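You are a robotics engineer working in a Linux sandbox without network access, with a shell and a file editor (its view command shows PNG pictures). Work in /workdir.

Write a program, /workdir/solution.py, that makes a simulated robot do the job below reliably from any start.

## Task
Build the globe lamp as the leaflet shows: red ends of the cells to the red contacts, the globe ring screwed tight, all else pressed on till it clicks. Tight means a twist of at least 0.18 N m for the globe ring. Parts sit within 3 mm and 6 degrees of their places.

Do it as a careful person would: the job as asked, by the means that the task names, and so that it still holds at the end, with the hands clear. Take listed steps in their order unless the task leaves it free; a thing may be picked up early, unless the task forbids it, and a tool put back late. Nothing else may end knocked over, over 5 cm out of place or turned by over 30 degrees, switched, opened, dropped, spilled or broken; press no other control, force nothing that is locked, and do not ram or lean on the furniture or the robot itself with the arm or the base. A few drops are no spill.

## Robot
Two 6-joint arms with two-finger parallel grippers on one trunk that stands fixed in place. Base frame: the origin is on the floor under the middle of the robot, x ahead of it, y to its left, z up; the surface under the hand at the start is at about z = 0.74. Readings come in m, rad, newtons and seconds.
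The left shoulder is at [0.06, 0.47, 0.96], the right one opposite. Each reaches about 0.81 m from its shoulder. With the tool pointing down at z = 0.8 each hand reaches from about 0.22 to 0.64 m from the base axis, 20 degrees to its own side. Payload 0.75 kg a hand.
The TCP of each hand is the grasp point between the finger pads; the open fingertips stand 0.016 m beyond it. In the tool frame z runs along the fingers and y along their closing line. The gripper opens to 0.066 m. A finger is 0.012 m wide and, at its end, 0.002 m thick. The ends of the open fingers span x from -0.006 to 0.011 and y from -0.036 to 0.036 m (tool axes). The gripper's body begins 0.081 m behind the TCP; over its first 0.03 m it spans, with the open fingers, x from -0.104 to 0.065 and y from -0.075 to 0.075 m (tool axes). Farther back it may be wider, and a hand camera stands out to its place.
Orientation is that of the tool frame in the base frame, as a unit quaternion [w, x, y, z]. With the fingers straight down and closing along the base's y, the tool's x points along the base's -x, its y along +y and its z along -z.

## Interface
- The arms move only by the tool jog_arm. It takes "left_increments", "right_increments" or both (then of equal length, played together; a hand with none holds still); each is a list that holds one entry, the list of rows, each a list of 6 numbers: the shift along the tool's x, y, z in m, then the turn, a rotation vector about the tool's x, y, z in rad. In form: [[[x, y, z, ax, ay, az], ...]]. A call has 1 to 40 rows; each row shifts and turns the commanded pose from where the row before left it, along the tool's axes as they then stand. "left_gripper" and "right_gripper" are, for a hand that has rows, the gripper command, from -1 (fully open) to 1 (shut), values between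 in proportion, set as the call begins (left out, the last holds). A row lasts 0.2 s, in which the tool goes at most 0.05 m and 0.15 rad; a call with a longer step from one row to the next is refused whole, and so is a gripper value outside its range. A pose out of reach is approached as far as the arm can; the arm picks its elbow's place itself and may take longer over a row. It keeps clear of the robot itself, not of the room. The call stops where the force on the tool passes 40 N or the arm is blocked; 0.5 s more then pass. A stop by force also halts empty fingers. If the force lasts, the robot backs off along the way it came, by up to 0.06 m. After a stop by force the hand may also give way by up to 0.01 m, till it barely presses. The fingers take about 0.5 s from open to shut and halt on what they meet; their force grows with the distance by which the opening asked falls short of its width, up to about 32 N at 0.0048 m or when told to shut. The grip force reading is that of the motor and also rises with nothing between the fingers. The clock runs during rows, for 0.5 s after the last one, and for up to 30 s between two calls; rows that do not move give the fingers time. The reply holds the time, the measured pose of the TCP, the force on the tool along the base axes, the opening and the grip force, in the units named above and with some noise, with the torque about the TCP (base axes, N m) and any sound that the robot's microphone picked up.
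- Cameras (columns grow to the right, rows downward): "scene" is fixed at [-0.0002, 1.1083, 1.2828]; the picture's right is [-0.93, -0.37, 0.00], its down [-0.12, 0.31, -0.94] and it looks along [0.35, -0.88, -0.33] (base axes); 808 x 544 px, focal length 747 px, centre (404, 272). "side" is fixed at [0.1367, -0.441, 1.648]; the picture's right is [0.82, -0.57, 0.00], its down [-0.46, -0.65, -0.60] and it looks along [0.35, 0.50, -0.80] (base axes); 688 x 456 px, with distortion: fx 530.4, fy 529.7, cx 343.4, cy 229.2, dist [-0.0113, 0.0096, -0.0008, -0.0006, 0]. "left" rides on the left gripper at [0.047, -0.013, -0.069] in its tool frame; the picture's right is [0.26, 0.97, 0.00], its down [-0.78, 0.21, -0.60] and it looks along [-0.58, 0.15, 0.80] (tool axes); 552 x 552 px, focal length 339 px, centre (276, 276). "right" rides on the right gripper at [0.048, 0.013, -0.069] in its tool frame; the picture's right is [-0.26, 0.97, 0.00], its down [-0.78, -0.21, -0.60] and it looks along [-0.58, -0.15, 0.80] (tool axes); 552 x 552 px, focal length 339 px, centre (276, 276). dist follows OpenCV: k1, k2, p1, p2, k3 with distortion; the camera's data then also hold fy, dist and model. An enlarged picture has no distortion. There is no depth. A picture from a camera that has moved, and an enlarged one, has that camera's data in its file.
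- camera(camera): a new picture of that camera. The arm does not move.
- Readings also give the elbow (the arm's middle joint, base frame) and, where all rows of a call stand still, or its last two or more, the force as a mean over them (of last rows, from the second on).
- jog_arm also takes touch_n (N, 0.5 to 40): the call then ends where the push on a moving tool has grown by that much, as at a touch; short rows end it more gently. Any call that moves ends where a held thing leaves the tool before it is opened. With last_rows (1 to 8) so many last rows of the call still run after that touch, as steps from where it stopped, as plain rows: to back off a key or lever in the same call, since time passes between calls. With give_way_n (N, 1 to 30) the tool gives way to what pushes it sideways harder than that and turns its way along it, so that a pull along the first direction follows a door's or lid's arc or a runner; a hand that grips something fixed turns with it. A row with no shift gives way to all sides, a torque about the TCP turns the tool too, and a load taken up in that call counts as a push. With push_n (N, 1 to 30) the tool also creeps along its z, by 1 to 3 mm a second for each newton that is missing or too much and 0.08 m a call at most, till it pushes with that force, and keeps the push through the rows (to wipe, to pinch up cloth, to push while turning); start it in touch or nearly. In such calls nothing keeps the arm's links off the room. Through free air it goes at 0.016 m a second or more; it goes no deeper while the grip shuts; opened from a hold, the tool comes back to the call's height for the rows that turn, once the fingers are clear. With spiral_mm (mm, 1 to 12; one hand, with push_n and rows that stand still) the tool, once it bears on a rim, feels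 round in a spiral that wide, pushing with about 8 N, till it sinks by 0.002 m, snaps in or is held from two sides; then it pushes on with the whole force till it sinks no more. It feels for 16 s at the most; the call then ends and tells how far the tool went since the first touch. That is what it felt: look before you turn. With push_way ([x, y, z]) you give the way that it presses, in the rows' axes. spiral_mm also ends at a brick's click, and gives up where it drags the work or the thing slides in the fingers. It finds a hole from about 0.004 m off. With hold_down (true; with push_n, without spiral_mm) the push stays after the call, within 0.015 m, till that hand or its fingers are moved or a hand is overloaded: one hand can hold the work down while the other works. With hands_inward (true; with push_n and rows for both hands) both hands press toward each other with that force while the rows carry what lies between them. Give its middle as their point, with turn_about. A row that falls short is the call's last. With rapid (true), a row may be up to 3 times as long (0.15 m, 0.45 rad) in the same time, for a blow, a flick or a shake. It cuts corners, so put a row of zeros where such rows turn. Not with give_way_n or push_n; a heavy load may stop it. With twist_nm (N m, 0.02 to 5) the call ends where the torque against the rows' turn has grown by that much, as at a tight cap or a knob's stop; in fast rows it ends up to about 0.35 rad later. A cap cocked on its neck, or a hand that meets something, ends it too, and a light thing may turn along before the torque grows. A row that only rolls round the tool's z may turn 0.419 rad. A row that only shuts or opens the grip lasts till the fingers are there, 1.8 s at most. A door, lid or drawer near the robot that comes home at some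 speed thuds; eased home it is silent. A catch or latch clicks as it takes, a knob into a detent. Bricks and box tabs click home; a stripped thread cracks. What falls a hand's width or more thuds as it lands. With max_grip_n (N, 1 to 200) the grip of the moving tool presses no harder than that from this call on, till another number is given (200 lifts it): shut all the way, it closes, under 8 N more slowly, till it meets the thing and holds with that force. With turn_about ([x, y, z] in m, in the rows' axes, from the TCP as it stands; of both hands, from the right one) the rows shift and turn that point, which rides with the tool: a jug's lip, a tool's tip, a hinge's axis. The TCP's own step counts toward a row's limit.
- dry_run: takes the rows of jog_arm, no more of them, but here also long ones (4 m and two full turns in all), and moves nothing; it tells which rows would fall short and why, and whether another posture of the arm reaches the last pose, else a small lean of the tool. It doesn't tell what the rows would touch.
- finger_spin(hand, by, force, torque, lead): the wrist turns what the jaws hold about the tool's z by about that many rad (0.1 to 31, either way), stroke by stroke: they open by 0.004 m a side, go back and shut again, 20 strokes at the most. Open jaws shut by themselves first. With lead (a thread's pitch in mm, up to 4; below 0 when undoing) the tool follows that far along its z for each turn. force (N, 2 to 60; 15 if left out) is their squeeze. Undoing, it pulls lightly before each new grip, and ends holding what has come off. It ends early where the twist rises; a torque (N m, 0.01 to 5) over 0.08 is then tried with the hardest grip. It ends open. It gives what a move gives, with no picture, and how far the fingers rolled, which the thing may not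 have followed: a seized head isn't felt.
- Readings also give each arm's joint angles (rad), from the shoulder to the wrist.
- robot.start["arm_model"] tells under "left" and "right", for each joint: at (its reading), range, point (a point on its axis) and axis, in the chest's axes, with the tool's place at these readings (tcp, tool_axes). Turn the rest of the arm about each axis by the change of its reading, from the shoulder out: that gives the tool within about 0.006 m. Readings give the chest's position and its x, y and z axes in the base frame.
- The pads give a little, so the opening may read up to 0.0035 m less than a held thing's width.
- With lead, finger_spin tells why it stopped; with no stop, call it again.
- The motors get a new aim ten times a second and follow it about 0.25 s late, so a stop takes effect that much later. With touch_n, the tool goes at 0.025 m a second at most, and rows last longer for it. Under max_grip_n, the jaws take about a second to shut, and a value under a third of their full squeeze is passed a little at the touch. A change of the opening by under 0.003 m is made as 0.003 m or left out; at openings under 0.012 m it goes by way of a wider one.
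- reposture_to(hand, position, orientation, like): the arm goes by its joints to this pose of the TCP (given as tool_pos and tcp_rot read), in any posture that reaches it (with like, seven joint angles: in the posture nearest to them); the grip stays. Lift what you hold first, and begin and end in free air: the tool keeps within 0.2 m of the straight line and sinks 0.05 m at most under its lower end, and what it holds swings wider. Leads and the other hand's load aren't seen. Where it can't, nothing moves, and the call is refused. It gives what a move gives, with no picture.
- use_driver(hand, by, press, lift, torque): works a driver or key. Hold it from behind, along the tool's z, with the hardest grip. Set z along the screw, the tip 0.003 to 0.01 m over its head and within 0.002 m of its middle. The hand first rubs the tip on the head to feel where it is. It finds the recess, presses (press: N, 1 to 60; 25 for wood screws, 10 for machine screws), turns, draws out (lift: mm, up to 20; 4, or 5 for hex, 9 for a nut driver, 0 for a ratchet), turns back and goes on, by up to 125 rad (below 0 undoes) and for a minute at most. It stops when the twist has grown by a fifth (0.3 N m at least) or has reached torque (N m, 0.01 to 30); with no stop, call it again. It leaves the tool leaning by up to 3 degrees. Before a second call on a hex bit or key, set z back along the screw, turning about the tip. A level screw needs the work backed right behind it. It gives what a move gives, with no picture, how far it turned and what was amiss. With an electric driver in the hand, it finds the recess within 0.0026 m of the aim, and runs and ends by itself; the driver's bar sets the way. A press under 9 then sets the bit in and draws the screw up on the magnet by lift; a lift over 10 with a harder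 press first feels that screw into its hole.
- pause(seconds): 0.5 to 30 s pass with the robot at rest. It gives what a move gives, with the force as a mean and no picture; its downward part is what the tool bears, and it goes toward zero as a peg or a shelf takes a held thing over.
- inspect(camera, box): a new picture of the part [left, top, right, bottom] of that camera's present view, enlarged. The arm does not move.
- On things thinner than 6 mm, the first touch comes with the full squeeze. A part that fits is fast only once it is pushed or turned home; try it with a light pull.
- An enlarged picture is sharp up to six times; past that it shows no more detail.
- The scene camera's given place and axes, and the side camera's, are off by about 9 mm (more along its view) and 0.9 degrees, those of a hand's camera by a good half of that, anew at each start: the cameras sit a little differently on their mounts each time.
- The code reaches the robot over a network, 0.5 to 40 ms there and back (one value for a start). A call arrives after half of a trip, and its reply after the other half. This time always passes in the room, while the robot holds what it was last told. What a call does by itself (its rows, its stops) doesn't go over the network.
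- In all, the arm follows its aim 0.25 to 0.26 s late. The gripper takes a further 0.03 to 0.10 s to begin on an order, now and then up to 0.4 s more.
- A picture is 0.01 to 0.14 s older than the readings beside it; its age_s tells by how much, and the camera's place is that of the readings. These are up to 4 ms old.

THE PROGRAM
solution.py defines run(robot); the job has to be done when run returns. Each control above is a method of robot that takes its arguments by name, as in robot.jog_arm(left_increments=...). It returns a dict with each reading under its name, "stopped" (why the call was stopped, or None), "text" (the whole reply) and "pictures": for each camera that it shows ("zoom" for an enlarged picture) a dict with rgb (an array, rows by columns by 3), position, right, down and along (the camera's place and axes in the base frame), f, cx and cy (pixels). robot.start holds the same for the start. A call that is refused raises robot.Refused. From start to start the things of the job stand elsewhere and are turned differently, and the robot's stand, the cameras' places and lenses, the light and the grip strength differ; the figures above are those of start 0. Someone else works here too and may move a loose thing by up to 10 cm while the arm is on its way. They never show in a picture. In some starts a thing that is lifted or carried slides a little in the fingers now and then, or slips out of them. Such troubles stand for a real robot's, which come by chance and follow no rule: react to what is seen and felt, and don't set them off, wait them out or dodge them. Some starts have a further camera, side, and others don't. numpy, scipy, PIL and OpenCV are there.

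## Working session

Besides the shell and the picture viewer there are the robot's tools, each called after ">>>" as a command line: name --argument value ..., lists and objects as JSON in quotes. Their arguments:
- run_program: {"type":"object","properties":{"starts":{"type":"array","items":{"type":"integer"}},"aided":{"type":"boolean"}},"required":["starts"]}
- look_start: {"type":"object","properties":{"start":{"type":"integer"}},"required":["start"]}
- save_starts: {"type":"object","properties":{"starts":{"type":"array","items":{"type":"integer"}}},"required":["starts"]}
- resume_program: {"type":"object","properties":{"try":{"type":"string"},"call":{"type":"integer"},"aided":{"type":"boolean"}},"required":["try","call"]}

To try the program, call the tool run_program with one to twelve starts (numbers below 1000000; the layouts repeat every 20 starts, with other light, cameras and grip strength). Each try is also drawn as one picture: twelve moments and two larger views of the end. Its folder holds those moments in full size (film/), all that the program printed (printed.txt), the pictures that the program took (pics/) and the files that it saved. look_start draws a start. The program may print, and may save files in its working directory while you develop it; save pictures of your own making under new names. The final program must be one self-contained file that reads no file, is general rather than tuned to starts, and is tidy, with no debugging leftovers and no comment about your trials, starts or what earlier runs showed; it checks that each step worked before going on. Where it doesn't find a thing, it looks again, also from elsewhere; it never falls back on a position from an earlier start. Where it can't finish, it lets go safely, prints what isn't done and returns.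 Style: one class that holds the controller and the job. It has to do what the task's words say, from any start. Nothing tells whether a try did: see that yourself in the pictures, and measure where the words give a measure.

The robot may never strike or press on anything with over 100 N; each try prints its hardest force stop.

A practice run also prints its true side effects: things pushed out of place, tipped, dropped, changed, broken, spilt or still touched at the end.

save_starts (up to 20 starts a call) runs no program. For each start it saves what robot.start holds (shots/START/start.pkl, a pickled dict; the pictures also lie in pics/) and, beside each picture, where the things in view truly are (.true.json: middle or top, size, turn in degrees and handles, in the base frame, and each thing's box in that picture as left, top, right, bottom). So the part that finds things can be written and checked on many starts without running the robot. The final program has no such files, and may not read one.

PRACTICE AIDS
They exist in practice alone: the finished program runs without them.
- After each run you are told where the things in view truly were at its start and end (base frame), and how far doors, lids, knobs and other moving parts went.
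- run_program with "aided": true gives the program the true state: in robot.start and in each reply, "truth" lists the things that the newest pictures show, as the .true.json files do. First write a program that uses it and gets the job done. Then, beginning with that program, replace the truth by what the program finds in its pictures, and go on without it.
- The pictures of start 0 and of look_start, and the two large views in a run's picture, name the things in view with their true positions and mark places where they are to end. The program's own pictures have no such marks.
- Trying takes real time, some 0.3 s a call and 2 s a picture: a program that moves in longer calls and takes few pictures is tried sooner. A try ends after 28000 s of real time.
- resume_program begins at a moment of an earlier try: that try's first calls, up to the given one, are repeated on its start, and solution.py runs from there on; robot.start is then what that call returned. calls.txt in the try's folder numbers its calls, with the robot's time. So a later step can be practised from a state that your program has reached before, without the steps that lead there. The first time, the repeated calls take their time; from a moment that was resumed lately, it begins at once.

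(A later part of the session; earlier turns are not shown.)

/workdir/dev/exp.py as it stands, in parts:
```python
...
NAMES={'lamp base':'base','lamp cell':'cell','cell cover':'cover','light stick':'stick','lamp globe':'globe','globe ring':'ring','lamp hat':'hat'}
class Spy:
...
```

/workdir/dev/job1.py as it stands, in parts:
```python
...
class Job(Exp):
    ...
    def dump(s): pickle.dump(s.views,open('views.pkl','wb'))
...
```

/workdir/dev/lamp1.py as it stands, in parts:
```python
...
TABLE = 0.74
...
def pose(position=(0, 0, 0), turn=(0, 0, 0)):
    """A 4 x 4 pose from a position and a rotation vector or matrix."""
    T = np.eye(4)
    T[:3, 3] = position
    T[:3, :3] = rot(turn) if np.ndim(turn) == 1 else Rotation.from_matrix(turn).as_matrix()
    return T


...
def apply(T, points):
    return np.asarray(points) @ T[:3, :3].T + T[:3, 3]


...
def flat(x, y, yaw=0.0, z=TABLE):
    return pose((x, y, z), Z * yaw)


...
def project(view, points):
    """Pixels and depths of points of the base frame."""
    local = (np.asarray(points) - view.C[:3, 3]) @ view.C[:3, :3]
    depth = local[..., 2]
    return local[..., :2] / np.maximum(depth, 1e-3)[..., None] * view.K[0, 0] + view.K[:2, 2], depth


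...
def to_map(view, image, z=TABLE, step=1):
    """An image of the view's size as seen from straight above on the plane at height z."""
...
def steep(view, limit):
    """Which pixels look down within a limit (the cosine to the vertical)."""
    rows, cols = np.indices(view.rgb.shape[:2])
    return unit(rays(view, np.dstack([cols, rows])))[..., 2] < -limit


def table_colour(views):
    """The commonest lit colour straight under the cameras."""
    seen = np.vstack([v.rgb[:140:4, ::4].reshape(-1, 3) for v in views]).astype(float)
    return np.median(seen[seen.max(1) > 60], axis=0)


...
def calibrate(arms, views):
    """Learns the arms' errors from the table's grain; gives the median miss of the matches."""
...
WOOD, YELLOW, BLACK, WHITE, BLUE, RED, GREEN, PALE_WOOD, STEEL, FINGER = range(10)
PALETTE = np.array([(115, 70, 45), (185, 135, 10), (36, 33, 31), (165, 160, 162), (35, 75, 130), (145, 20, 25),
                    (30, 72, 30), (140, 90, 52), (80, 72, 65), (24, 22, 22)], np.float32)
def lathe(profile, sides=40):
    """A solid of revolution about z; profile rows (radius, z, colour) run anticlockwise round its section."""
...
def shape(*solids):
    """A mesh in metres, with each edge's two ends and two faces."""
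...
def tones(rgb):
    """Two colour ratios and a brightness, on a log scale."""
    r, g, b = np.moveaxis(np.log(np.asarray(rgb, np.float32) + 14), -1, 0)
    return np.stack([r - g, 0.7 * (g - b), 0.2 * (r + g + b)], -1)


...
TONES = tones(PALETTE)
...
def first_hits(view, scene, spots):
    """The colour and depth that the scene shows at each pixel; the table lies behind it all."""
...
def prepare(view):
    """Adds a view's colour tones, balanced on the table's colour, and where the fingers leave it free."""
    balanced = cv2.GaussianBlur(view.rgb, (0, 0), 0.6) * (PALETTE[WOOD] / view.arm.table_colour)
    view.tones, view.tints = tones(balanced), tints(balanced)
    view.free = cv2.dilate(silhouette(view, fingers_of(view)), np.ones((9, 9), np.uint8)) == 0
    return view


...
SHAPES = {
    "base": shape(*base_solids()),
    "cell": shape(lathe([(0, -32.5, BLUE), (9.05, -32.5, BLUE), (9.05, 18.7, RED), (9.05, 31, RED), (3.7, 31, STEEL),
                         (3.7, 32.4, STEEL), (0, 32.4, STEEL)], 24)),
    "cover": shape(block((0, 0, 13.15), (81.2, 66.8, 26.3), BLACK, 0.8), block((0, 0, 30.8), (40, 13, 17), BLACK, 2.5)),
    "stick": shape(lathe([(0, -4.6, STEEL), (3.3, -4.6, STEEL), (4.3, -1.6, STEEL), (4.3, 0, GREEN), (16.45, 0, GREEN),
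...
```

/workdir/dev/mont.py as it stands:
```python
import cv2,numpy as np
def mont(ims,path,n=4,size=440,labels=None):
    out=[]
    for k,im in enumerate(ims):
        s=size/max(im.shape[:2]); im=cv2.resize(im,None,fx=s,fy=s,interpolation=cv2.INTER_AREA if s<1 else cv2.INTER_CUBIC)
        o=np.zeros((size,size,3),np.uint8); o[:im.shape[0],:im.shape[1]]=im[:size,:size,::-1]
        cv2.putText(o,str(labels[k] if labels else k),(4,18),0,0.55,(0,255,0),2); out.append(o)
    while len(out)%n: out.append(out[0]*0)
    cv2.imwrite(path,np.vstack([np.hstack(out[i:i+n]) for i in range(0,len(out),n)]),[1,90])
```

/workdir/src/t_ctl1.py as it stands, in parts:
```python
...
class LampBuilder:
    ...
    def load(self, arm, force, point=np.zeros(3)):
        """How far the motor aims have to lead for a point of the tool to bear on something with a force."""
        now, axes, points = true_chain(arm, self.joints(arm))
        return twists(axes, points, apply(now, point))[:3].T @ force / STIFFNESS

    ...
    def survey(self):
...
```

View /workdir/dev/a.jpg

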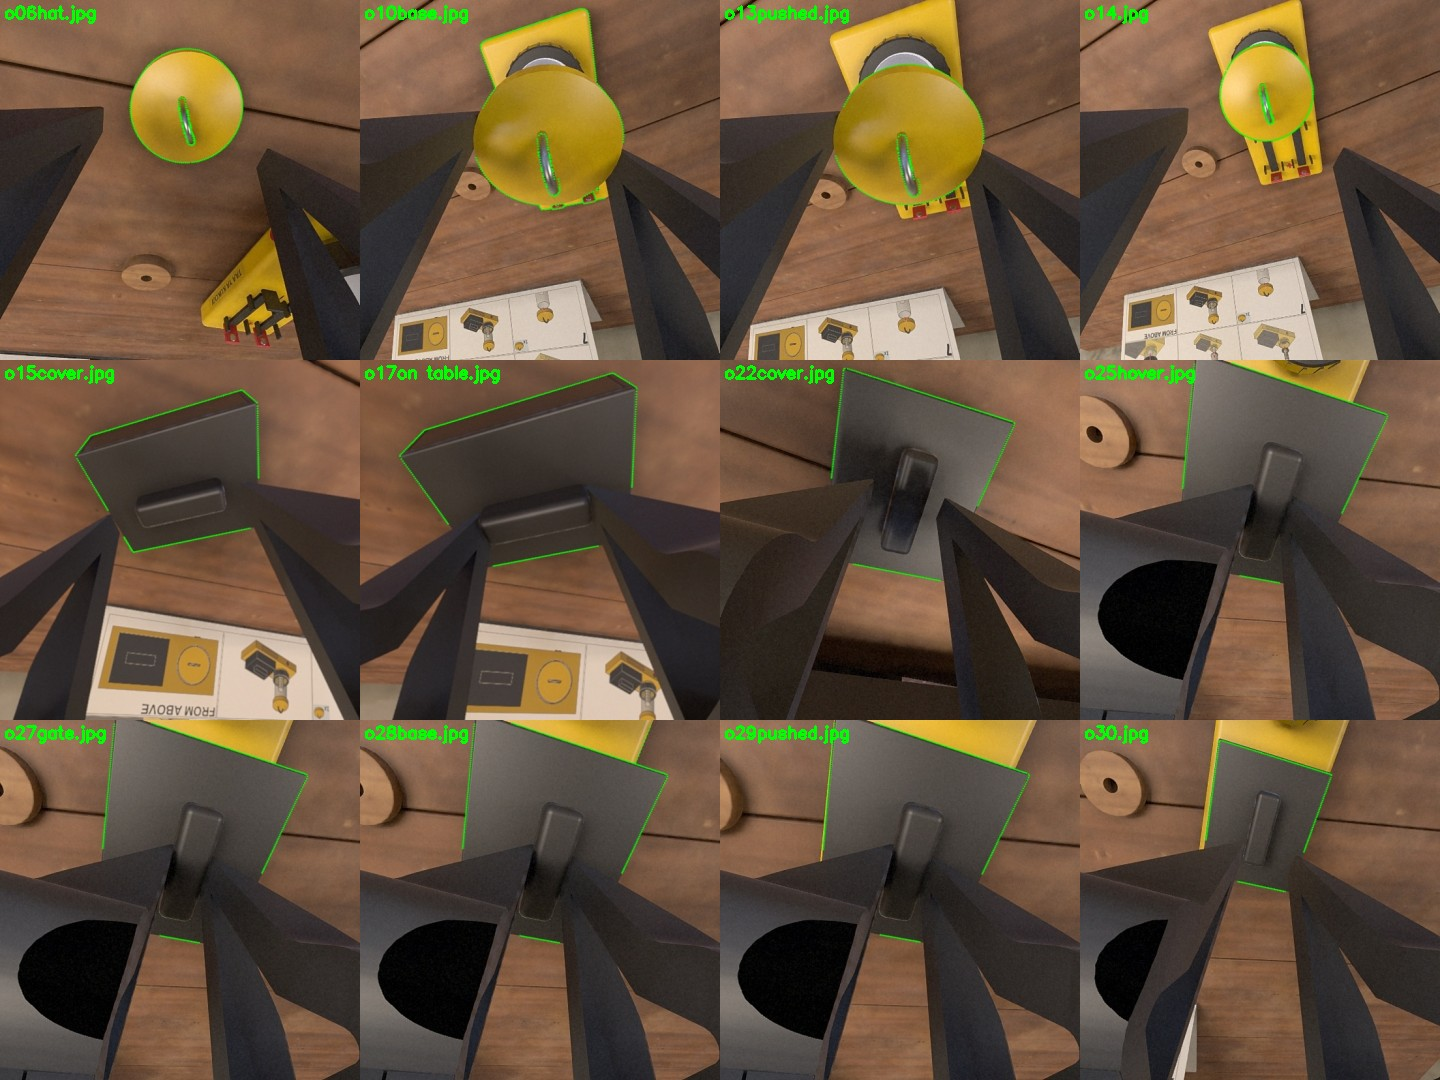

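```bash
cd /workdir && cat > solution.py <<'E'
import sys; sys.path.insert(0,'/workdir/dev')
from exp import *
class B(LampBuilder):
    def look(s,arm,box=None):
        v=super().look(arm,box); v.truth=s.robot.truth; return v
def run(robot):
    b=B(Spy(robot)); views=b.survey()
    pickle.dump(dict(views=views,arms=b.arms,truth=robot.start['truth']),open('survey.pkl','wb'))
E
df -h /workdir | tail -1
```

```text
/dev/vda        252G  2.2G   79G   3% /
```

>>> run_program --starts '[20,21,22,23,24,25,26,27,28,29]' --aided true

```text
start 20: the program ran to its end; ended at 117 s after 52 calls; force stops 0; side effects: none; picture: runs/022_start20/film.png
truly, at the start (base frame, m): lamp base middle [0.522, 0.026, 0.761], turned 120.0 degrees; lamp globe middle [0.333, 0.102, 0.78], turned 28.0 degrees; lamp cell middle [0.356, -0.094, 0.757], turned -74.0 degrees; lamp cell middle [0.398, -0.082, 0.757], turned -74.0 degrees; cell cover middle [0.541, -0.275, 0.759], turned -54.0 degrees; light stick middle [0.528, 0.172, 0.757], turned -134.0 degrees; globe ring middle [0.623, 0.279, 0.749], turned 17.0 degrees; lamp hat middle [0.369, 0.275, 0.756], turned -161.0 degrees; cell rest middle [0.375, -0.089, 0.746], turned -74.0 degrees; wooden ring middle [0.524, 0.207, 0.745], turned -80.0 degrees
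truly, at the end (base frame, m): lamp base middle [0.522, 0.026, 0.761], turned 120.0 degrees; lamp globe middle [0.333, 0.102, 0.78], turned 28.0 degrees; lamp cell middle [0.356, -0.094, 0.757], turned -74.0 degrees; lamp cell middle [0.398, -0.082, 0.757], turned -74.0 degrees; cell cover middle [0.541, -0.275, 0.759], turned -54.0 degrees; light stick middle [0.528, 0.172, 0.757], turned -134.0 degrees; globe ring middle [0.623, 0.279, 0.749], turned 17.0 degrees; lamp hat middle [0.369, 0.275, 0.756], turned -161.0 degrees

start 21: the program ran to its end; ended at 117 s after 52 calls; force stops 0; side effects: none; picture: runs/022_start21/film.png
truly, at the start (base frame, m): lamp base middle [0.626, 0.116, 0.761], turned -89.0 degrees; lamp globe middle [0.503, -0.109, 0.78], turned 82.0 degrees; lamp cell middle [0.362, -0.021, 0.757], turned -139.0 degrees; lamp cell middle [0.391, -0.054, 0.757], turned -139.0 degrees; cell cover middle [0.481, -0.234, 0.759], turned 122.0 degrees; light stick middle [0.434, 0.313, 0.753], turned 106.0 degrees; globe ring middle [0.697, 0.267, 0.749], turned 168.0 degrees; lamp hat middle [0.437, 0.184, 0.756], turned 6.0 degrees; cell rest middle [0.375, -0.036, 0.746], turned -139.0 degrees; wooden ring middle [0.544, 0.245, 0.745], turned -103.0 degrees
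truly, at the end (base frame, m): lamp base middle [0.626, 0.116, 0.761], turned -89.0 degrees; lamp globe middle [0.503, -0.109, 0.78], turned 82.0 degrees; lamp cell middle [0.362, -0.021, 0.757], turned -139.0 degrees; lamp cell middle [0.391, -0.054, 0.757], turned -139.0 degrees; cell cover middle [0.481, -0.234, 0.759], turned 122.0 degrees; light stick middle [0.434, 0.313, 0.753], turned 106.0 degrees; globe ring middle [0.697, 0.267, 0.749], turned 168.0 degrees; lamp hat middle [0.437, 0.184, 0.756], turned 6.0 degrees

start 22: the program ran to its end; ended at 119 s after 52 calls; force stops 0; side effects: none; picture: runs/022_start22/film.png
truly, at the start (base frame, m): lamp base middle [0.487, -0.21, 0.761], turned 5.0 degrees; lamp globe middle [0.344, -0.127, 0.78], turned 131.0 degrees; lamp cell middle [0.547, -0.368, 0.757], turned -67.0 degrees; lamp cell middle [0.587, -0.351, 0.757], turned -67.0 degrees; cell cover middle [0.536, -0.519, 0.759], turned -101.0 degrees; light stick middle [0.521, -0.101, 0.753], turned 103.0 degrees; globe ring middle [0.326, 0.163, 0.749], turned -108.0 degrees; lamp hat middle [0.551, 0.077, 0.756], turned 122.0 degrees; wooden ring middle [0.465, 0.005, 0.745], turned -96.0 degrees; cell rest middle [0.566, -0.36, 0.746], turned -67.0 degrees
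truly, at the end (base frame, m): lamp base middle [0.487, -0.21, 0.761], turned 5.0 degrees; lamp globe middle [0.344, -0.127, 0.78], turned 131.0 degrees; lamp cell middle [0.547, -0.368, 0.757], turned -67.0 degrees; lamp cell middle [0.587, -0.351, 0.757], turned -67.0 degrees; cell cover middle [0.536, -0.519, 0.759], turned -101.0 degrees; light stick middle [0.521, -0.101, 0.753], turned 103.0 degrees; globe ring middle [0.326, 0.163, 0.749], turned -108.0 degrees; lamp hat middle [0.551, 0.077, 0.756], turned 122.0 degrees; cell rest middle [0.566, -0.36, 0.746], turned -67.0 degrees

start 23: the program ran to its end; ended at 118 s after 52 calls; force stops 0; side effects: none; picture: runs/022_start23/film.png
truly, at the start (base frame, m): lamp base middle [0.36, 0.245, 0.761], turned 22.0 degrees; lamp globe middle [0.579, 0.102, 0.78], turned -63.0 degrees; lamp cell middle [0.311, -0.158, 0.757], turned -55.0 degrees; lamp cell middle [0.347, -0.133, 0.757], turned -55.0 degrees; cell cover middle [0.596, -0.125, 0.759], turned 178.0 degrees; light stick middle [0.505, -0.153, 0.753], turned 3.0 degrees; globe ring middle [0.308, -0.015, 0.749], turned 69.0 degrees; lamp hat middle [0.482, -0.048, 0.756], turned -38.0 degrees; cell rest middle [0.328, -0.146, 0.746], turned -55.0 degrees; wooden ring middle [0.448, 0.099, 0.745], turned -93.0 degrees
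truly, at the end (base frame, m): lamp base middle [0.36, 0.245, 0.761], turned 22.0 degrees; lamp globe middle [0.579, 0.102, 0.78], turned -63.0 degrees; lamp cell middle [0.311, -0.158, 0.757], turned -55.0 degrees; lamp cell middle [0.347, -0.133, 0.757], turned -55.0 degrees; cell cover middle [0.596, -0.125, 0.759], turned 178.0 degrees; light stick middle [0.505, -0.153, 0.753], turned 3.0 degrees; globe ring middle [0.308, -0.015, 0.749], turned 69.0 degrees; lamp hat middle [0.482, -0.048, 0.756], turned -38.0 degrees; cell rest middle [0.328, -0.146, 0.746], turned -55.0 degrees

start 24: the program ran to its end; ended at 117 s after 52 calls; force stops 0; side effects: none; picture: runs/022_start24/film.png
truly, at the start (base frame, m): lamp base middle [0.511, -0.004, 0.761], turned -77.0 degrees; lamp globe middle [0.387, 0.229, 0.78], turned -110.0 degrees; lamp cell middle [0.544, -0.19, 0.757], turned -54.0 degrees; lamp cell middle [0.579, -0.165, 0.757], turned -54.0 degrees; cell cover middle [0.407, -0.062, 0.759], turned 7.0 degrees; light stick middle [0.617, 0.05, 0.753], turned -147.0 degrees; globe ring middle [0.614, 0.348, 0.749], turned 46.0 degrees; lamp hat middle [0.54, 0.246, 0.756], turned -136.0 degrees; wooden ring middle [0.436, 0.168, 0.745], turned -76.0 degrees; cell rest middle [0.56, -0.179, 0.746], turned -54.0 degrees
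truly, at the end (base frame, m): lamp base middle [0.511, -0.004, 0.761], turned -77.0 degrees; lamp globe middle [0.387, 0.229, 0.78], turned -110.0 degrees; lamp cell middle [0.544, -0.19, 0.757], turned -54.0 degrees; lamp cell middle [0.579, -0.165, 0.757], turned -54.0 degrees; cell cover middle [0.407, -0.062, 0.759], turned 7.0 degrees; light stick middle [0.617, 0.05, 0.753], turned -147.0 degrees; globe ring middle [0.614, 0.348, 0.749], turned 46.0 degrees; lamp hat middle [0.54, 0.246, 0.756], turned -136.0 degrees; wooden ring middle [0.436, 0.168, 0.745], turned -76.0 degrees

start 25: the program ran to its end; ended at 117 s after 52 calls; force stops 0; side effects: none; picture: runs/022_start25/film.png
truly, at the start (base frame, m): lamp base middle [0.543, -0.01, 0.761], turned 44.0 degrees; lamp globe middle [0.3, 0.079, 0.78], turned 46.0 degrees; lamp cell middle [0.439, -0.186, 0.757], turned -99.0 degrees; lamp cell middle [0.482, -0.193, 0.757], turned -99.0 degrees; cell cover middle [0.367, -0.022, 0.759], turned -64.0 degrees; light stick middle [0.56, 0.17, 0.753], turned -77.0 degrees; globe ring middle [0.527, 0.284, 0.749], turned 88.0 degrees; lamp hat middle [0.412, 0.274, 0.756], turned 114.0 degrees; wooden ring middle [0.423, 0.166, 0.745], turned -86.0 degrees; cell rest middle [0.459, -0.189, 0.746], turned -99.0 degrees
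truly, at the end (base frame, m): lamp base middle [0.543, -0.01, 0.761], turned 44.0 degrees; lamp globe middle [0.3, 0.079, 0.78], turned 46.0 degrees; lamp cell middle [0.439, -0.186, 0.757], turned -99.0 degrees; lamp cell middle [0.482, -0.193, 0.757], turned -99.0 degrees; cell cover middle [0.367, -0.022, 0.759], turned -64.0 degrees; light stick middle [0.56, 0.17, 0.753], turned -77.0 degrees; globe ring middle [0.527, 0.284, 0.749], turned 88.0 degrees; lamp hat middle [0.412, 0.274, 0.756], turned 114.0 degrees; cell rest middle [0.459, -0.189, 0.746], turned -99.0 degrees

start 26: the program ran to its end; ended at 119 s after 52 calls; force stops 0; side effects: none; picture: runs/022_start26/film.png
truly, at the start (base frame, m): lamp base middle [0.454, 0.006, 0.761], turned -119.0 degrees; lamp globe middle [0.708, 0.207, 0.78], turned -108.0 degrees; lamp cell middle [0.438, -0.155, 0.757], turned -109.0 degrees; lamp cell middle [0.48, -0.17, 0.757], turned -109.0 degrees; cell cover middle [0.588, -0.328, 0.759], turned 62.0 degrees; light stick middle [0.588, 0.024, 0.753], turned 78.0 degrees; globe ring middle [0.506, 0.303, 0.749], turned 106.0 degrees; lamp hat middle [0.596, 0.28, 0.756], turned -47.0 degrees; cell rest middle [0.458, -0.162, 0.746], turned -109.0 degrees; wooden ring middle [0.493, 0.174, 0.745], turned -91.0 degrees
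truly, at the end (base frame, m): lamp base middle [0.454, 0.006, 0.761], turned -119.0 degrees; lamp globe middle [0.708, 0.207, 0.78], turned -108.0 degrees; lamp cell middle [0.438, -0.155, 0.757], turned -109.0 degrees; lamp cell middle [0.48, -0.17, 0.757], turned -109.0 degrees; cell cover middle [0.588, -0.328, 0.759], turned 62.0 degrees; light stick middle [0.588, 0.024, 0.753], turned 78.0 degrees; globe ring middle [0.506, 0.303, 0.749], turned 106.0 degrees; lamp hat middle [0.596, 0.28, 0.756], turned -47.0 degrees

start 27: the program ran to its end; ended at 117 s after 52 calls; force stops 0; side effects: none; picture: runs/022_start27/film.png
truly, at the start (base frame, m): lamp base middle [0.505, 0.023, 0.761], turned -95.0 degrees; lamp globe middle [0.332, 0.336, 0.78], turned 120.0 degrees; lamp cell middle [0.385, -0.163, 0.757], turned -105.0 degrees; lamp cell middle [0.428, -0.174, 0.757], turned -105.0 degrees; cell cover middle [0.525, -0.156, 0.759], turned -62.0 degrees; light stick middle [0.38, 0.039, 0.753], turned -8.0 degrees; globe ring middle [0.626, 0.106, 0.749], turned -16.0 degrees; lamp hat middle [0.326, 0.21, 0.756], turned 19.0 degrees; wooden ring middle [0.477, 0.191, 0.745], turned -95.0 degrees; cell rest middle [0.405, -0.168, 0.746], turned -105.0 degrees
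truly, at the end (base frame, m): lamp base middle [0.505, 0.023, 0.761], turned -95.0 degrees; lamp globe middle [0.332, 0.336, 0.78], turned 120.0 degrees; lamp cell middle [0.385, -0.163, 0.757], turned -105.0 degrees; lamp cell middle [0.428, -0.174, 0.757], turned -105.0 degrees; cell cover middle [0.525, -0.156, 0.759], turned -62.0 degrees; light stick middle [0.38, 0.039, 0.753], turned -8.0 degrees; globe ring middle [0.626, 0.106, 0.749], turned -16.0 degrees; lamp hat middle [0.326, 0.21, 0.756], turned 19.0 degrees; cell rest middle [0.405, -0.168, 0.746], turned -105.0 degrees; wooden ring middle [0.477, 0.191, 0.745], turned -95.0 degrees

start 28: the program ran to its end; ended at 117 s after 52 calls; force stops 0; side effects: none; picture: runs/022_start28/film.png
truly, at the start (base frame, m): lamp base middle [0.445, 0.046, 0.761], turned -169.0 degrees; lamp globe middle [0.617, -0.082, 0.78], turned -134.0 degrees; lamp cell middle [0.426, -0.215, 0.757], turned -60.0 degrees; lamp cell middle [0.464, -0.193, 0.757], turned -60.0 degrees; cell cover middle [0.62, -0.235, 0.759], turned 47.0 degrees; light stick middle [0.556, 0.157, 0.753], turned 169.0 degrees; globe ring middle [0.395, 0.277, 0.749], turned -151.0 degrees; lamp hat middle [0.548, 0.325, 0.756], turned -158.0 degrees; cell rest middle [0.444, -0.205, 0.746], turned -60.0 degrees; wooden ring middle [0.441, 0.161, 0.745], turned -87.0 degrees
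truly, at the end (base frame, m): lamp base middle [0.445, 0.046, 0.761], turned -169.0 degrees; lamp globe middle [0.617, -0.082, 0.78], turned -134.0 degrees; lamp cell middle [0.426, -0.215, 0.757], turned -60.0 degrees; lamp cell middle [0.464, -0.193, 0.757], turned -60.0 degrees; cell cover middle [0.62, -0.235, 0.759], turned 47.0 degrees; light stick middle [0.556, 0.157, 0.753], turned 169.0 degrees; globe ring middle [0.395, 0.277, 0.749], turned -151.0 degrees; lamp hat middle [0.548, 0.325, 0.756], turned -158.0 degrees; cell rest middle [0.444, -0.205, 0.746], turned -60.0 degrees

start 29: the program ran to its end; ended at 117 s after 52 calls; force stops 0; side effects: none; picture: runs/022_start29/film.png
truly, at the start (base frame, m): lamp base middle [0.505, 0.105, 0.761], turned 146.0 degrees; lamp globe middle [0.52, 0.286, 0.78], turned -87.0 degrees; lamp cell middle [0.494, -0.114, 0.757], turned -64.0 degrees; lamp cell middle [0.534, -0.095, 0.757], turned -64.0 degrees; cell cover middle [0.645, -0.144, 0.759], turned -71.0 degrees; light stick middle [0.603, 0.43, 0.753], turned -169.0 degrees; globe ring middle [0.325, 0.366, 0.749], turned 125.0 degrees; lamp hat middle [0.657, 0.127, 0.756], turned 62.0 degrees; wooden ring middle [0.454, 0.261, 0.745], turned -83.0 degrees; cell rest middle [0.512, -0.105, 0.746], turned -64.0 degrees; lamp leaflet middle [0.801, 0.197, 0.873], turned -83.0 degrees
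truly, at the end (base frame, m): lamp base middle [0.505, 0.105, 0.761], turned 146.0 degrees; lamp globe middle [0.52, 0.286, 0.78], turned -87.0 degrees; lamp cell middle [0.494, -0.114, 0.757], turned -64.0 degrees; lamp cell middle [0.534, -0.095, 0.757], turned -64.0 degrees; cell cover middle [0.645, -0.144, 0.759], turned -71.0 degrees; light stick middle [0.603, 0.43, 0.753], turned -169.0 degrees; globe ring middle [0.325, 0.366, 0.749], turned 125.0 degrees; lamp hat middle [0.657, 0.127, 0.756], turned 62.0 degrees; wooden ring middle [0.454, 0.261, 0.745], turned -83.0 degrees
```

```bash
cd /workdir/dev && cat > cal_all.py <<'E'
from exp import *
import sys,glob
for S in map(int,sys.argv[1:]):
    d=pickle.load(open(sorted(glob.glob(f'/workdir/runs/*_start{S}/survey.pkl'))[-1],'rb')); t=time.time()
    arms=d['arms']; miss=calibrate(arms,d['views'])
    for a in arms: a.table_colour=table_colour([x for x in d['views'] if x.arm is a])
    pickle.dump([(a.errors,a.table_colour) for a in arms],open(f'cache/cal{S}.pkl','wb')); pickle.dump(d,open(f'cache/views{S}.pkl','wb'))
    print(S,'miss %.3f'%(miss*1000),'%.0fs'%(time.time()-t),[a.table_colour for a in arms],len(d['views']),flush=True)
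E
export OMP_NUM_THREADS=1 OPENBLAS_NUM_THREADS=1; python3 cal_all.py 20 21 22 23 24 > o1.txt & python3 cal_all.py 25 26 27 28 29 > o2.txt; wait; cat o1.txt o2.txt
```

```text
20 miss 0.339 22s [array([119.,  79.,  54.]), array([106.,  73.,  50.])] 24
21 miss 0.470 23s [array([111.,  74.,  49.]), array([106.,  69.,  48.])] 24
22 miss 0.256 23s [array([114.,  74.,  51.]), array([103.,  67.,  44.])] 24
23 miss 0.428 23s [array([124.,  84.,  58.]), array([122.,  80.,  54.])] 24
24 miss 0.393 23s [array([113.,  76.,  52.]), array([118.,  76.,  49.])] 24
25 miss 0.261 21s [array([119.,  76.,  51.]), array([112.,  83.,  60.])] 24
26 miss 0.349 21s [array([96., 66., 45.]), array([104.,  69.,  46.])] 24
27 miss 0.305 21s [array([111.,  73.,  49.]), array([109.,  74.,  52.])] 24
28 miss 0.318 20s [array([119.,  78.,  51.]), array([129.,  85.,  55.])] 24
29 miss 0.302 23s [array([130.,  86.,  59.]), array([122.,  81.,  56.])] 24
```

```bash
cd /workdir/dev && cat > t8.py <<'E'
from exp import *
ims=[]
for S in (20,21,26,28):
    d=pickle.load(open(f'cache/views{S}.pkl','rb')); V=[prepare(v) for v in d['views']]
    acc=0;n=0
    for v in V:
        m=to_map(v,(v.free&steep(v,0.35)).astype(np.float32),TABLE+0.01,1)>0.99
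        im=to_map(v,v.rgb*(PALETTE[WOOD]/v.arm.table_colour).astype(np.float32),TABLE+0.01,1)
        acc=acc+im*m[...,None]; n=n+m
    im=acc/np.maximum(n,1)[...,None]; im=(255*np.clip(im/255,0,1)**0.8).astype(np.uint8)
    cs,_=cv2.findContours((n>=3).astype(np.uint8),cv2.RETR_LIST,cv2.CHAIN_APPROX_NONE); cv2.drawContours(im,cs,-1,(0,255,0),1)
    ims.append(cv2.resize(im[50:,100:1400][::-1,::-1],None,fx=0.6,fy=0.6,interpolation=cv2.INTER_AREA))
    lf=[t for v in V for t in v.truth if t['name']=='lamp leaflet']; print(S,lf[:1])
cv2.imwrite('a.jpg',np.vstack([np.hstack(ims[:2]),np.hstack(ims[2:])])[:,:,::-1],[1,92])
E
python3 t8.py
```

```text
20 [{'name': 'lamp leaflet', 'centre': [0.784, -0.009, 0.873], 'size': [0.42, 0.193, 0.265], 'yaw': -93.0, 'tilt': 0, 'foot_top_z': [0.74, 1.005]}]
21 [{'name': 'lamp leaflet', 'centre': [0.815, -0.112, 0.873], 'size': [0.42, 0.193, 0.265], 'yaw': -109.0, 'tilt': 0, 'foot_top_z': [0.74, 1.005]}]
26 [{'name': 'lamp leaflet', 'centre': [0.787, -0.097, 0.873], 'size': [0.42, 0.193, 0.265], 'yaw': -90.0, 'tilt': 0, 'foot_top_z': [0.74, 1.005]}]
28 [{'name': 'lamp leaflet', 'centre': [0.807, 0.118, 0.873], 'size': [0.42, 0.193, 0.265], 'yaw': -77.0, 'tilt': 0, 'foot_top_z': [0.74, 1.005]}]
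```

View /workdir/dev/a.jpg

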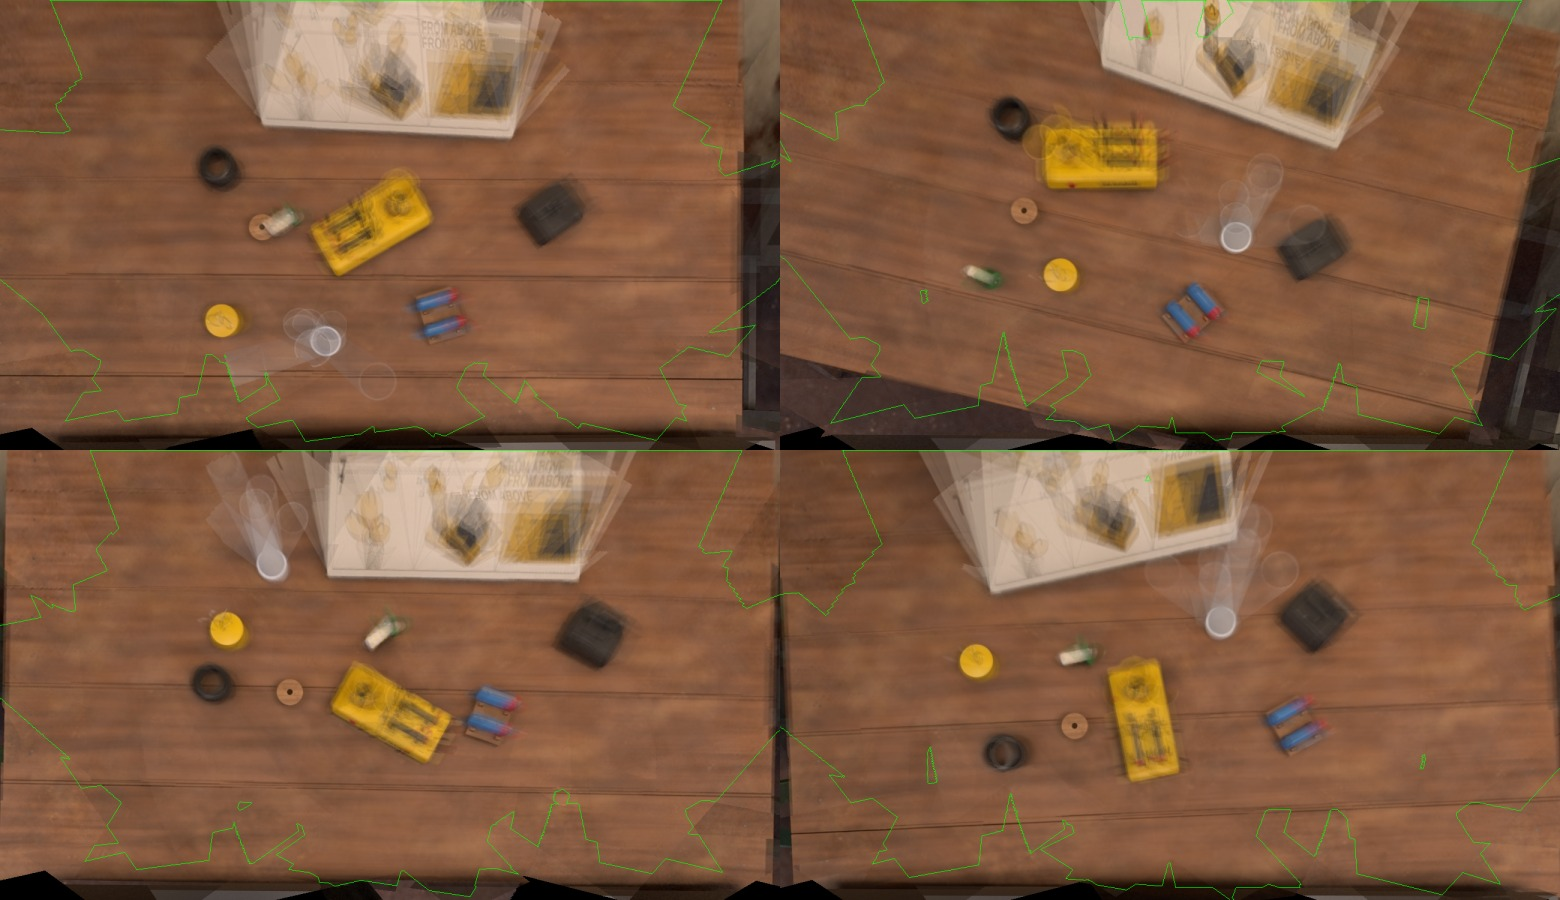

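```bash
cd /workdir/dev && cat > t9.py <<'E'
from exp import *
from mont import mont
ims=[]
d=pickle.load(open(f'cache/views22.pkl','rb')); V=d['views']
t=[t for t in d['truth'] if t['name']=='cell rest'][0]; c=np.array(t['centre'])
for S in (22,23,27):
  d=pickle.load(open(f'cache/views{S}.pkl','rb')); V=d['views']
  t=[t for t in d['truth'] if t['name']=='cell rest'][0]; c=np.array(t['centre'])
  L_=[]
  for v in V:
    prepare(v); p,z=project(v,c)
    if z>0 and (p>50).all() and (p<500).all() and v.free[int(p[1]),int(p[0])]: L_.append((z,p,v))
  for z,p,v in sorted(L_,key=lambda x:x[0])[:2]:
    r=int(339*0.065/z); im=cv2.getRectSubPix(v.rgb,(2*r,2*r),tuple(map(float,p))); ims.append((255*(im/255)**0.7).astype(np.uint8))
mont(ims,'a.jpg',6,260)
E
python3 t9.py
```

```text
(no output)
```

View /workdir/dev/a.jpg

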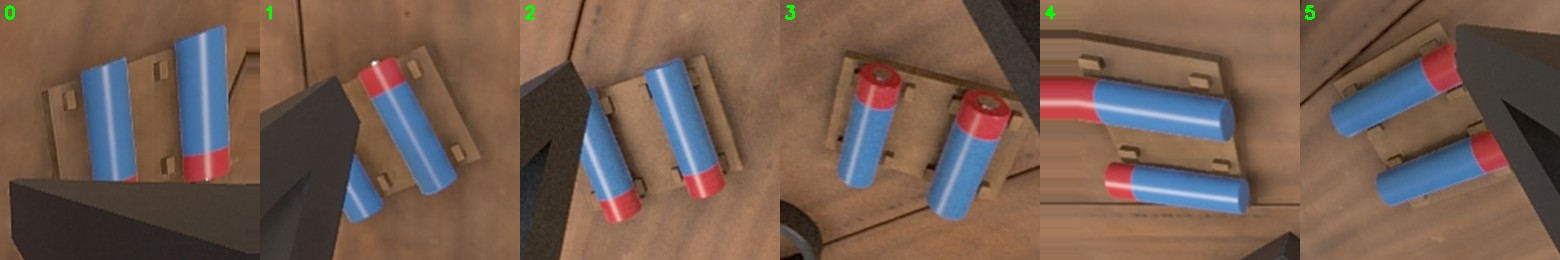

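```bash
cd /workdir/dev && cat > t10.py <<'E'
from exp import *
np.set_printoptions(precision=2)
S_={}
rng=np.random.default_rng(0)
LED=shape(lathe([(5.1,0,PALE_WOOD),(21.8,0,PALE_WOOD),(21.8,10,PALE_WOOD),(5.1,10,BLACK)]))
for S in range(20,30):
    d=pickle.load(open(f'cache/views{S}.pkl','rb')); V=[prepare(v) for v in d['views']]
    scene=[];kinds=[]
    for t in d['truth']:
        k=NAMES.get(t['name']); T=flat(*t['centre'][:2],np.radians(t['yaw']))
        if k=='cell': T=T@pose((0,0,0.017),Y*np.pi/2)
        if k=='stick': T=T@pose((0,0,0.0162),Y*np.radians(100.6))@pose((0,0,-0.021))
        if k: scene.append((SHAPES[k],T)); kinds.append(k)
        elif t['name']=='wooden ring': scene.append((LED,T)); kinds.append('led')
    for (m,T),k in zip(scene,kinds):
        for v in V:
            p,z=project(v,apply(T,m.points))
            if z.min()<0.03: continue
            lo,hi=np.maximum(p.min(0)-10,3),np.minimum(p.max(0)+10,548)
            if (hi-lo).min()<10: continue
            sp=rng.uniform(lo,hi,(60,2)); sp=sp[v.free[sp[:,1].astype(int),sp[:,0].astype(int)]]
            if len(sp)<5: continue
            c=np.array([first_hits(v,scene,sp+o)[0] for o in ((0,0),(2,2),(-2,2),(2,-2),(-2,-2))]); ok=(c==c[0]).all(0)
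            for cc,s in zip(c[0][ok],sp[ok]): S_.setdefault((cc,k if cc else ''),[]).append(v.tones[int(s[1]),int(s[0])])
pickle.dump(S_,open('cache/colours.pkl','wb'))
for k in sorted(S_):
    x=np.array(S_[k]); print(k[0],k[1],len(x),'pal',TONES[k[0]],'p10',np.percentile(x,10,0),'med',np.median(x,0),'p90',np.percentile(x,90,0))
E
python3 t10.py
```

```text
0  26219 pal [0.43 0.25 2.67] p10 [0.37 0.2  2.46] med [0.43 0.25 2.63] p90 [0.47 0.29 2.74]
1 base 2187 pal [0.29 1.28 2.7 ] p10 [0.32 0.48 2.45] med [0.36 1.08 2.69] p90 [0.42 1.44 2.93]
1 cover 6 pal [0.29 1.28 2.7 ] p10 [0.32 0.66 2.52] med [0.34 0.8  2.82] p90 [0.37 1.14 2.94]
1 globe 1 pal [0.29 1.28 2.7 ] p10 [0.15 0.1  3.15] med [0.15 0.1  3.15] p90 [0.15 0.1  3.15]
1 hat 1522 pal [0.29 1.28 2.7 ] p10 [0.3  0.48 2.49] med [0.34 1.05 2.78] p90 [0.41 1.38 2.99]
1 led 1 pal [0.29 1.28 2.7 ] p10 [0.3  0.57 2.98] med [0.3  0.57 2.98] p90 [0.3  0.57 2.98]
1 ring 19 pal [0.29 1.28 2.7 ] p10 [0.34 0.93 2.53] med [0.37 1.45 2.61] p90 [0.42 1.54 2.86]
1 stick 5 pal [0.29 1.28 2.7 ] p10 [0.38 1.17 2.48] med [0.38 1.19 2.49] p90 [0.38 1.31 2.5 ]
2 base 233 pal [0.06 0.03 2.31] p10 [0.14 0.07 2.16] med [0.25 0.23 2.44] p90 [0.36 0.89 2.76]
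2 cell 3 pal [0.06 0.03 2.31] p10 [0.22 0.07 2.03] med [0.25 0.07 2.03] p90 [0.25 0.09 2.04]
2 cover 2066 pal [0.06 0.03 2.31] p10 [0.12 0.06 2.08] med [0.15 0.09 2.36] p90 [0.31 0.15 2.53]
2 globe 8 pal [0.06 0.03 2.31] p10 [0.14 0.   2.08] med [0.21 0.07 2.26] p90 [0.33 0.14 2.47]
2 led 14 pal [0.06 0.03 2.31] p10 [0.35 0.25 2.11] med [0.39 0.28 2.81] p90 [0.55 0.39 2.9 ]
2 ring 958 pal [0.06 0.03 2.31] p10 [0.13 0.06 1.91] med [0.22 0.1  2.15] p90 [0.36 0.19 2.54]
2 stick 3 pal [0.06 0.03 2.31] p10 [0.21 0.06 2.15] med [0.23 0.07 2.16] p90 [0.37 0.24 2.5 ]
3 base 5 pal [ 0.03 -0.01  3.1 ] p10 [0.12 0.04 2.71] med [0.15 0.1  2.9 ] p90 [0.32 0.2  3.14]
3 cover 17 pal [ 0.03 -0.01  3.1 ] p10 [0.1  0.01 2.65] med [0.12 0.02 2.9 ] p90 [0.41 0.23 3.01]
3 globe 1665 pal [ 0.03 -0.01  3.1 ] p10 [0.09 0.   2.88] med [0.11 0.03 2.99] p90 [0.13 0.06 3.1 ]
3 led 27 pal [ 0.03 -0.01  3.1 ] p10 [-0.09  0.08  2.33] med [0.18 0.19 2.98] p90 [0.44 0.46 3.22]
3 stick 601 pal [ 0.03 -0.01  3.1 ] p10 [0.06 0.08 2.4 ] med [0.2  0.21 2.79] p90 [0.43 0.39 3.17]
4 base 4 pal [-0.6  -0.34  2.67] p10 [-0.47 -0.29  2.48] med [-0.35 -0.24  2.58] p90 [-0.09 -0.16  2.76]
4 cell 1958 pal [-0.6  -0.34  2.67] p10 [-0.5  -0.28  2.49] med [-0.34 -0.23  2.73] p90 [ 0.09 -0.1   2.94]
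4 cover 5 pal [-0.6  -0.34  2.67] p10 [-0.51 -0.26  2.76] med [-0.46 -0.23  2.83] p90 [-0.17 -0.16  2.89]
5 base 21 pal [ 1.54 -0.1   2.45] p10 [0.36 0.04 2.34] med [0.78 0.42 2.64] p90 [1.07 0.86 2.91]
5 cell 295 pal [ 1.54 -0.1   2.45] p10 [ 0.38 -0.18  2.41] med [1.08 0.01 2.63] p90 [1.39 0.2  2.86]
5 cover 2 pal [ 1.54 -0.1   2.45] p10 [ 0.24 -0.08  2.19] med [0.63 0.1  2.58] p90 [1.02 0.28 2.96]
5 led 1 pal [ 1.54 -0.1   2.45] p10 [0.43 0.57 2.49] med [0.43 0.57 2.49] p90 [0.43 0.57 2.49]
6 base 1 pal [-0.67  0.47  2.4 ] p10 [0.41 0.23 2.32] med [0.41 0.23 2.32] p90 [0.41 0.23 2.32]
6 led 6 pal [-0.67  0.47  2.4 ] p10 [0.35 0.23 2.45] med [0.42 0.26 2.59] p90 [0.47 0.27 2.6 ]
6 stick 210 pal [-0.67  0.47  2.4 ] p10 [-0.49  0.13  2.32] med [0.2  0.25 2.54] p90 [0.44 0.44 3.06]
7 base 7 pal [0.39 0.32 2.77] p10 [0.39 0.26 2.51] med [0.41 0.27 2.77] p90 [0.44 0.31 2.84]
7 globe 1 pal [0.39 0.32 2.77] p10 [0.43 0.3  2.77] med [0.43 0.3  2.77] p90 [0.43 0.3  2.77]
7 led 1666 pal [0.39 0.32 2.77] p10 [0.39 0.24 2.42] med [0.42 0.29 2.75] p90 [0.45 0.32 2.85]
7 stick 64 pal [0.39 0.32 2.77] p10 [0.15 0.07 2.36] med [0.4  0.24 2.75] p90 [0.45 0.31 3.12]
8 cell 2 pal [0.09 0.06 2.67] p10 [1.28 0.06 2.26] med [1.31 0.07 2.27] p90 [1.34 0.08 2.29]
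8 hat 2 pal [0.09 0.06 2.67] p10 [0.3  0.48 2.9 ] med [0.31 0.59 2.93] p90 [0.32 0.7  2.95]
8 stick 15 pal [0.09 0.06 2.67] p10 [-0.47  0.09  2.35] med [0.15 0.29 2.53] p90 [0.42 0.46 2.96]
```

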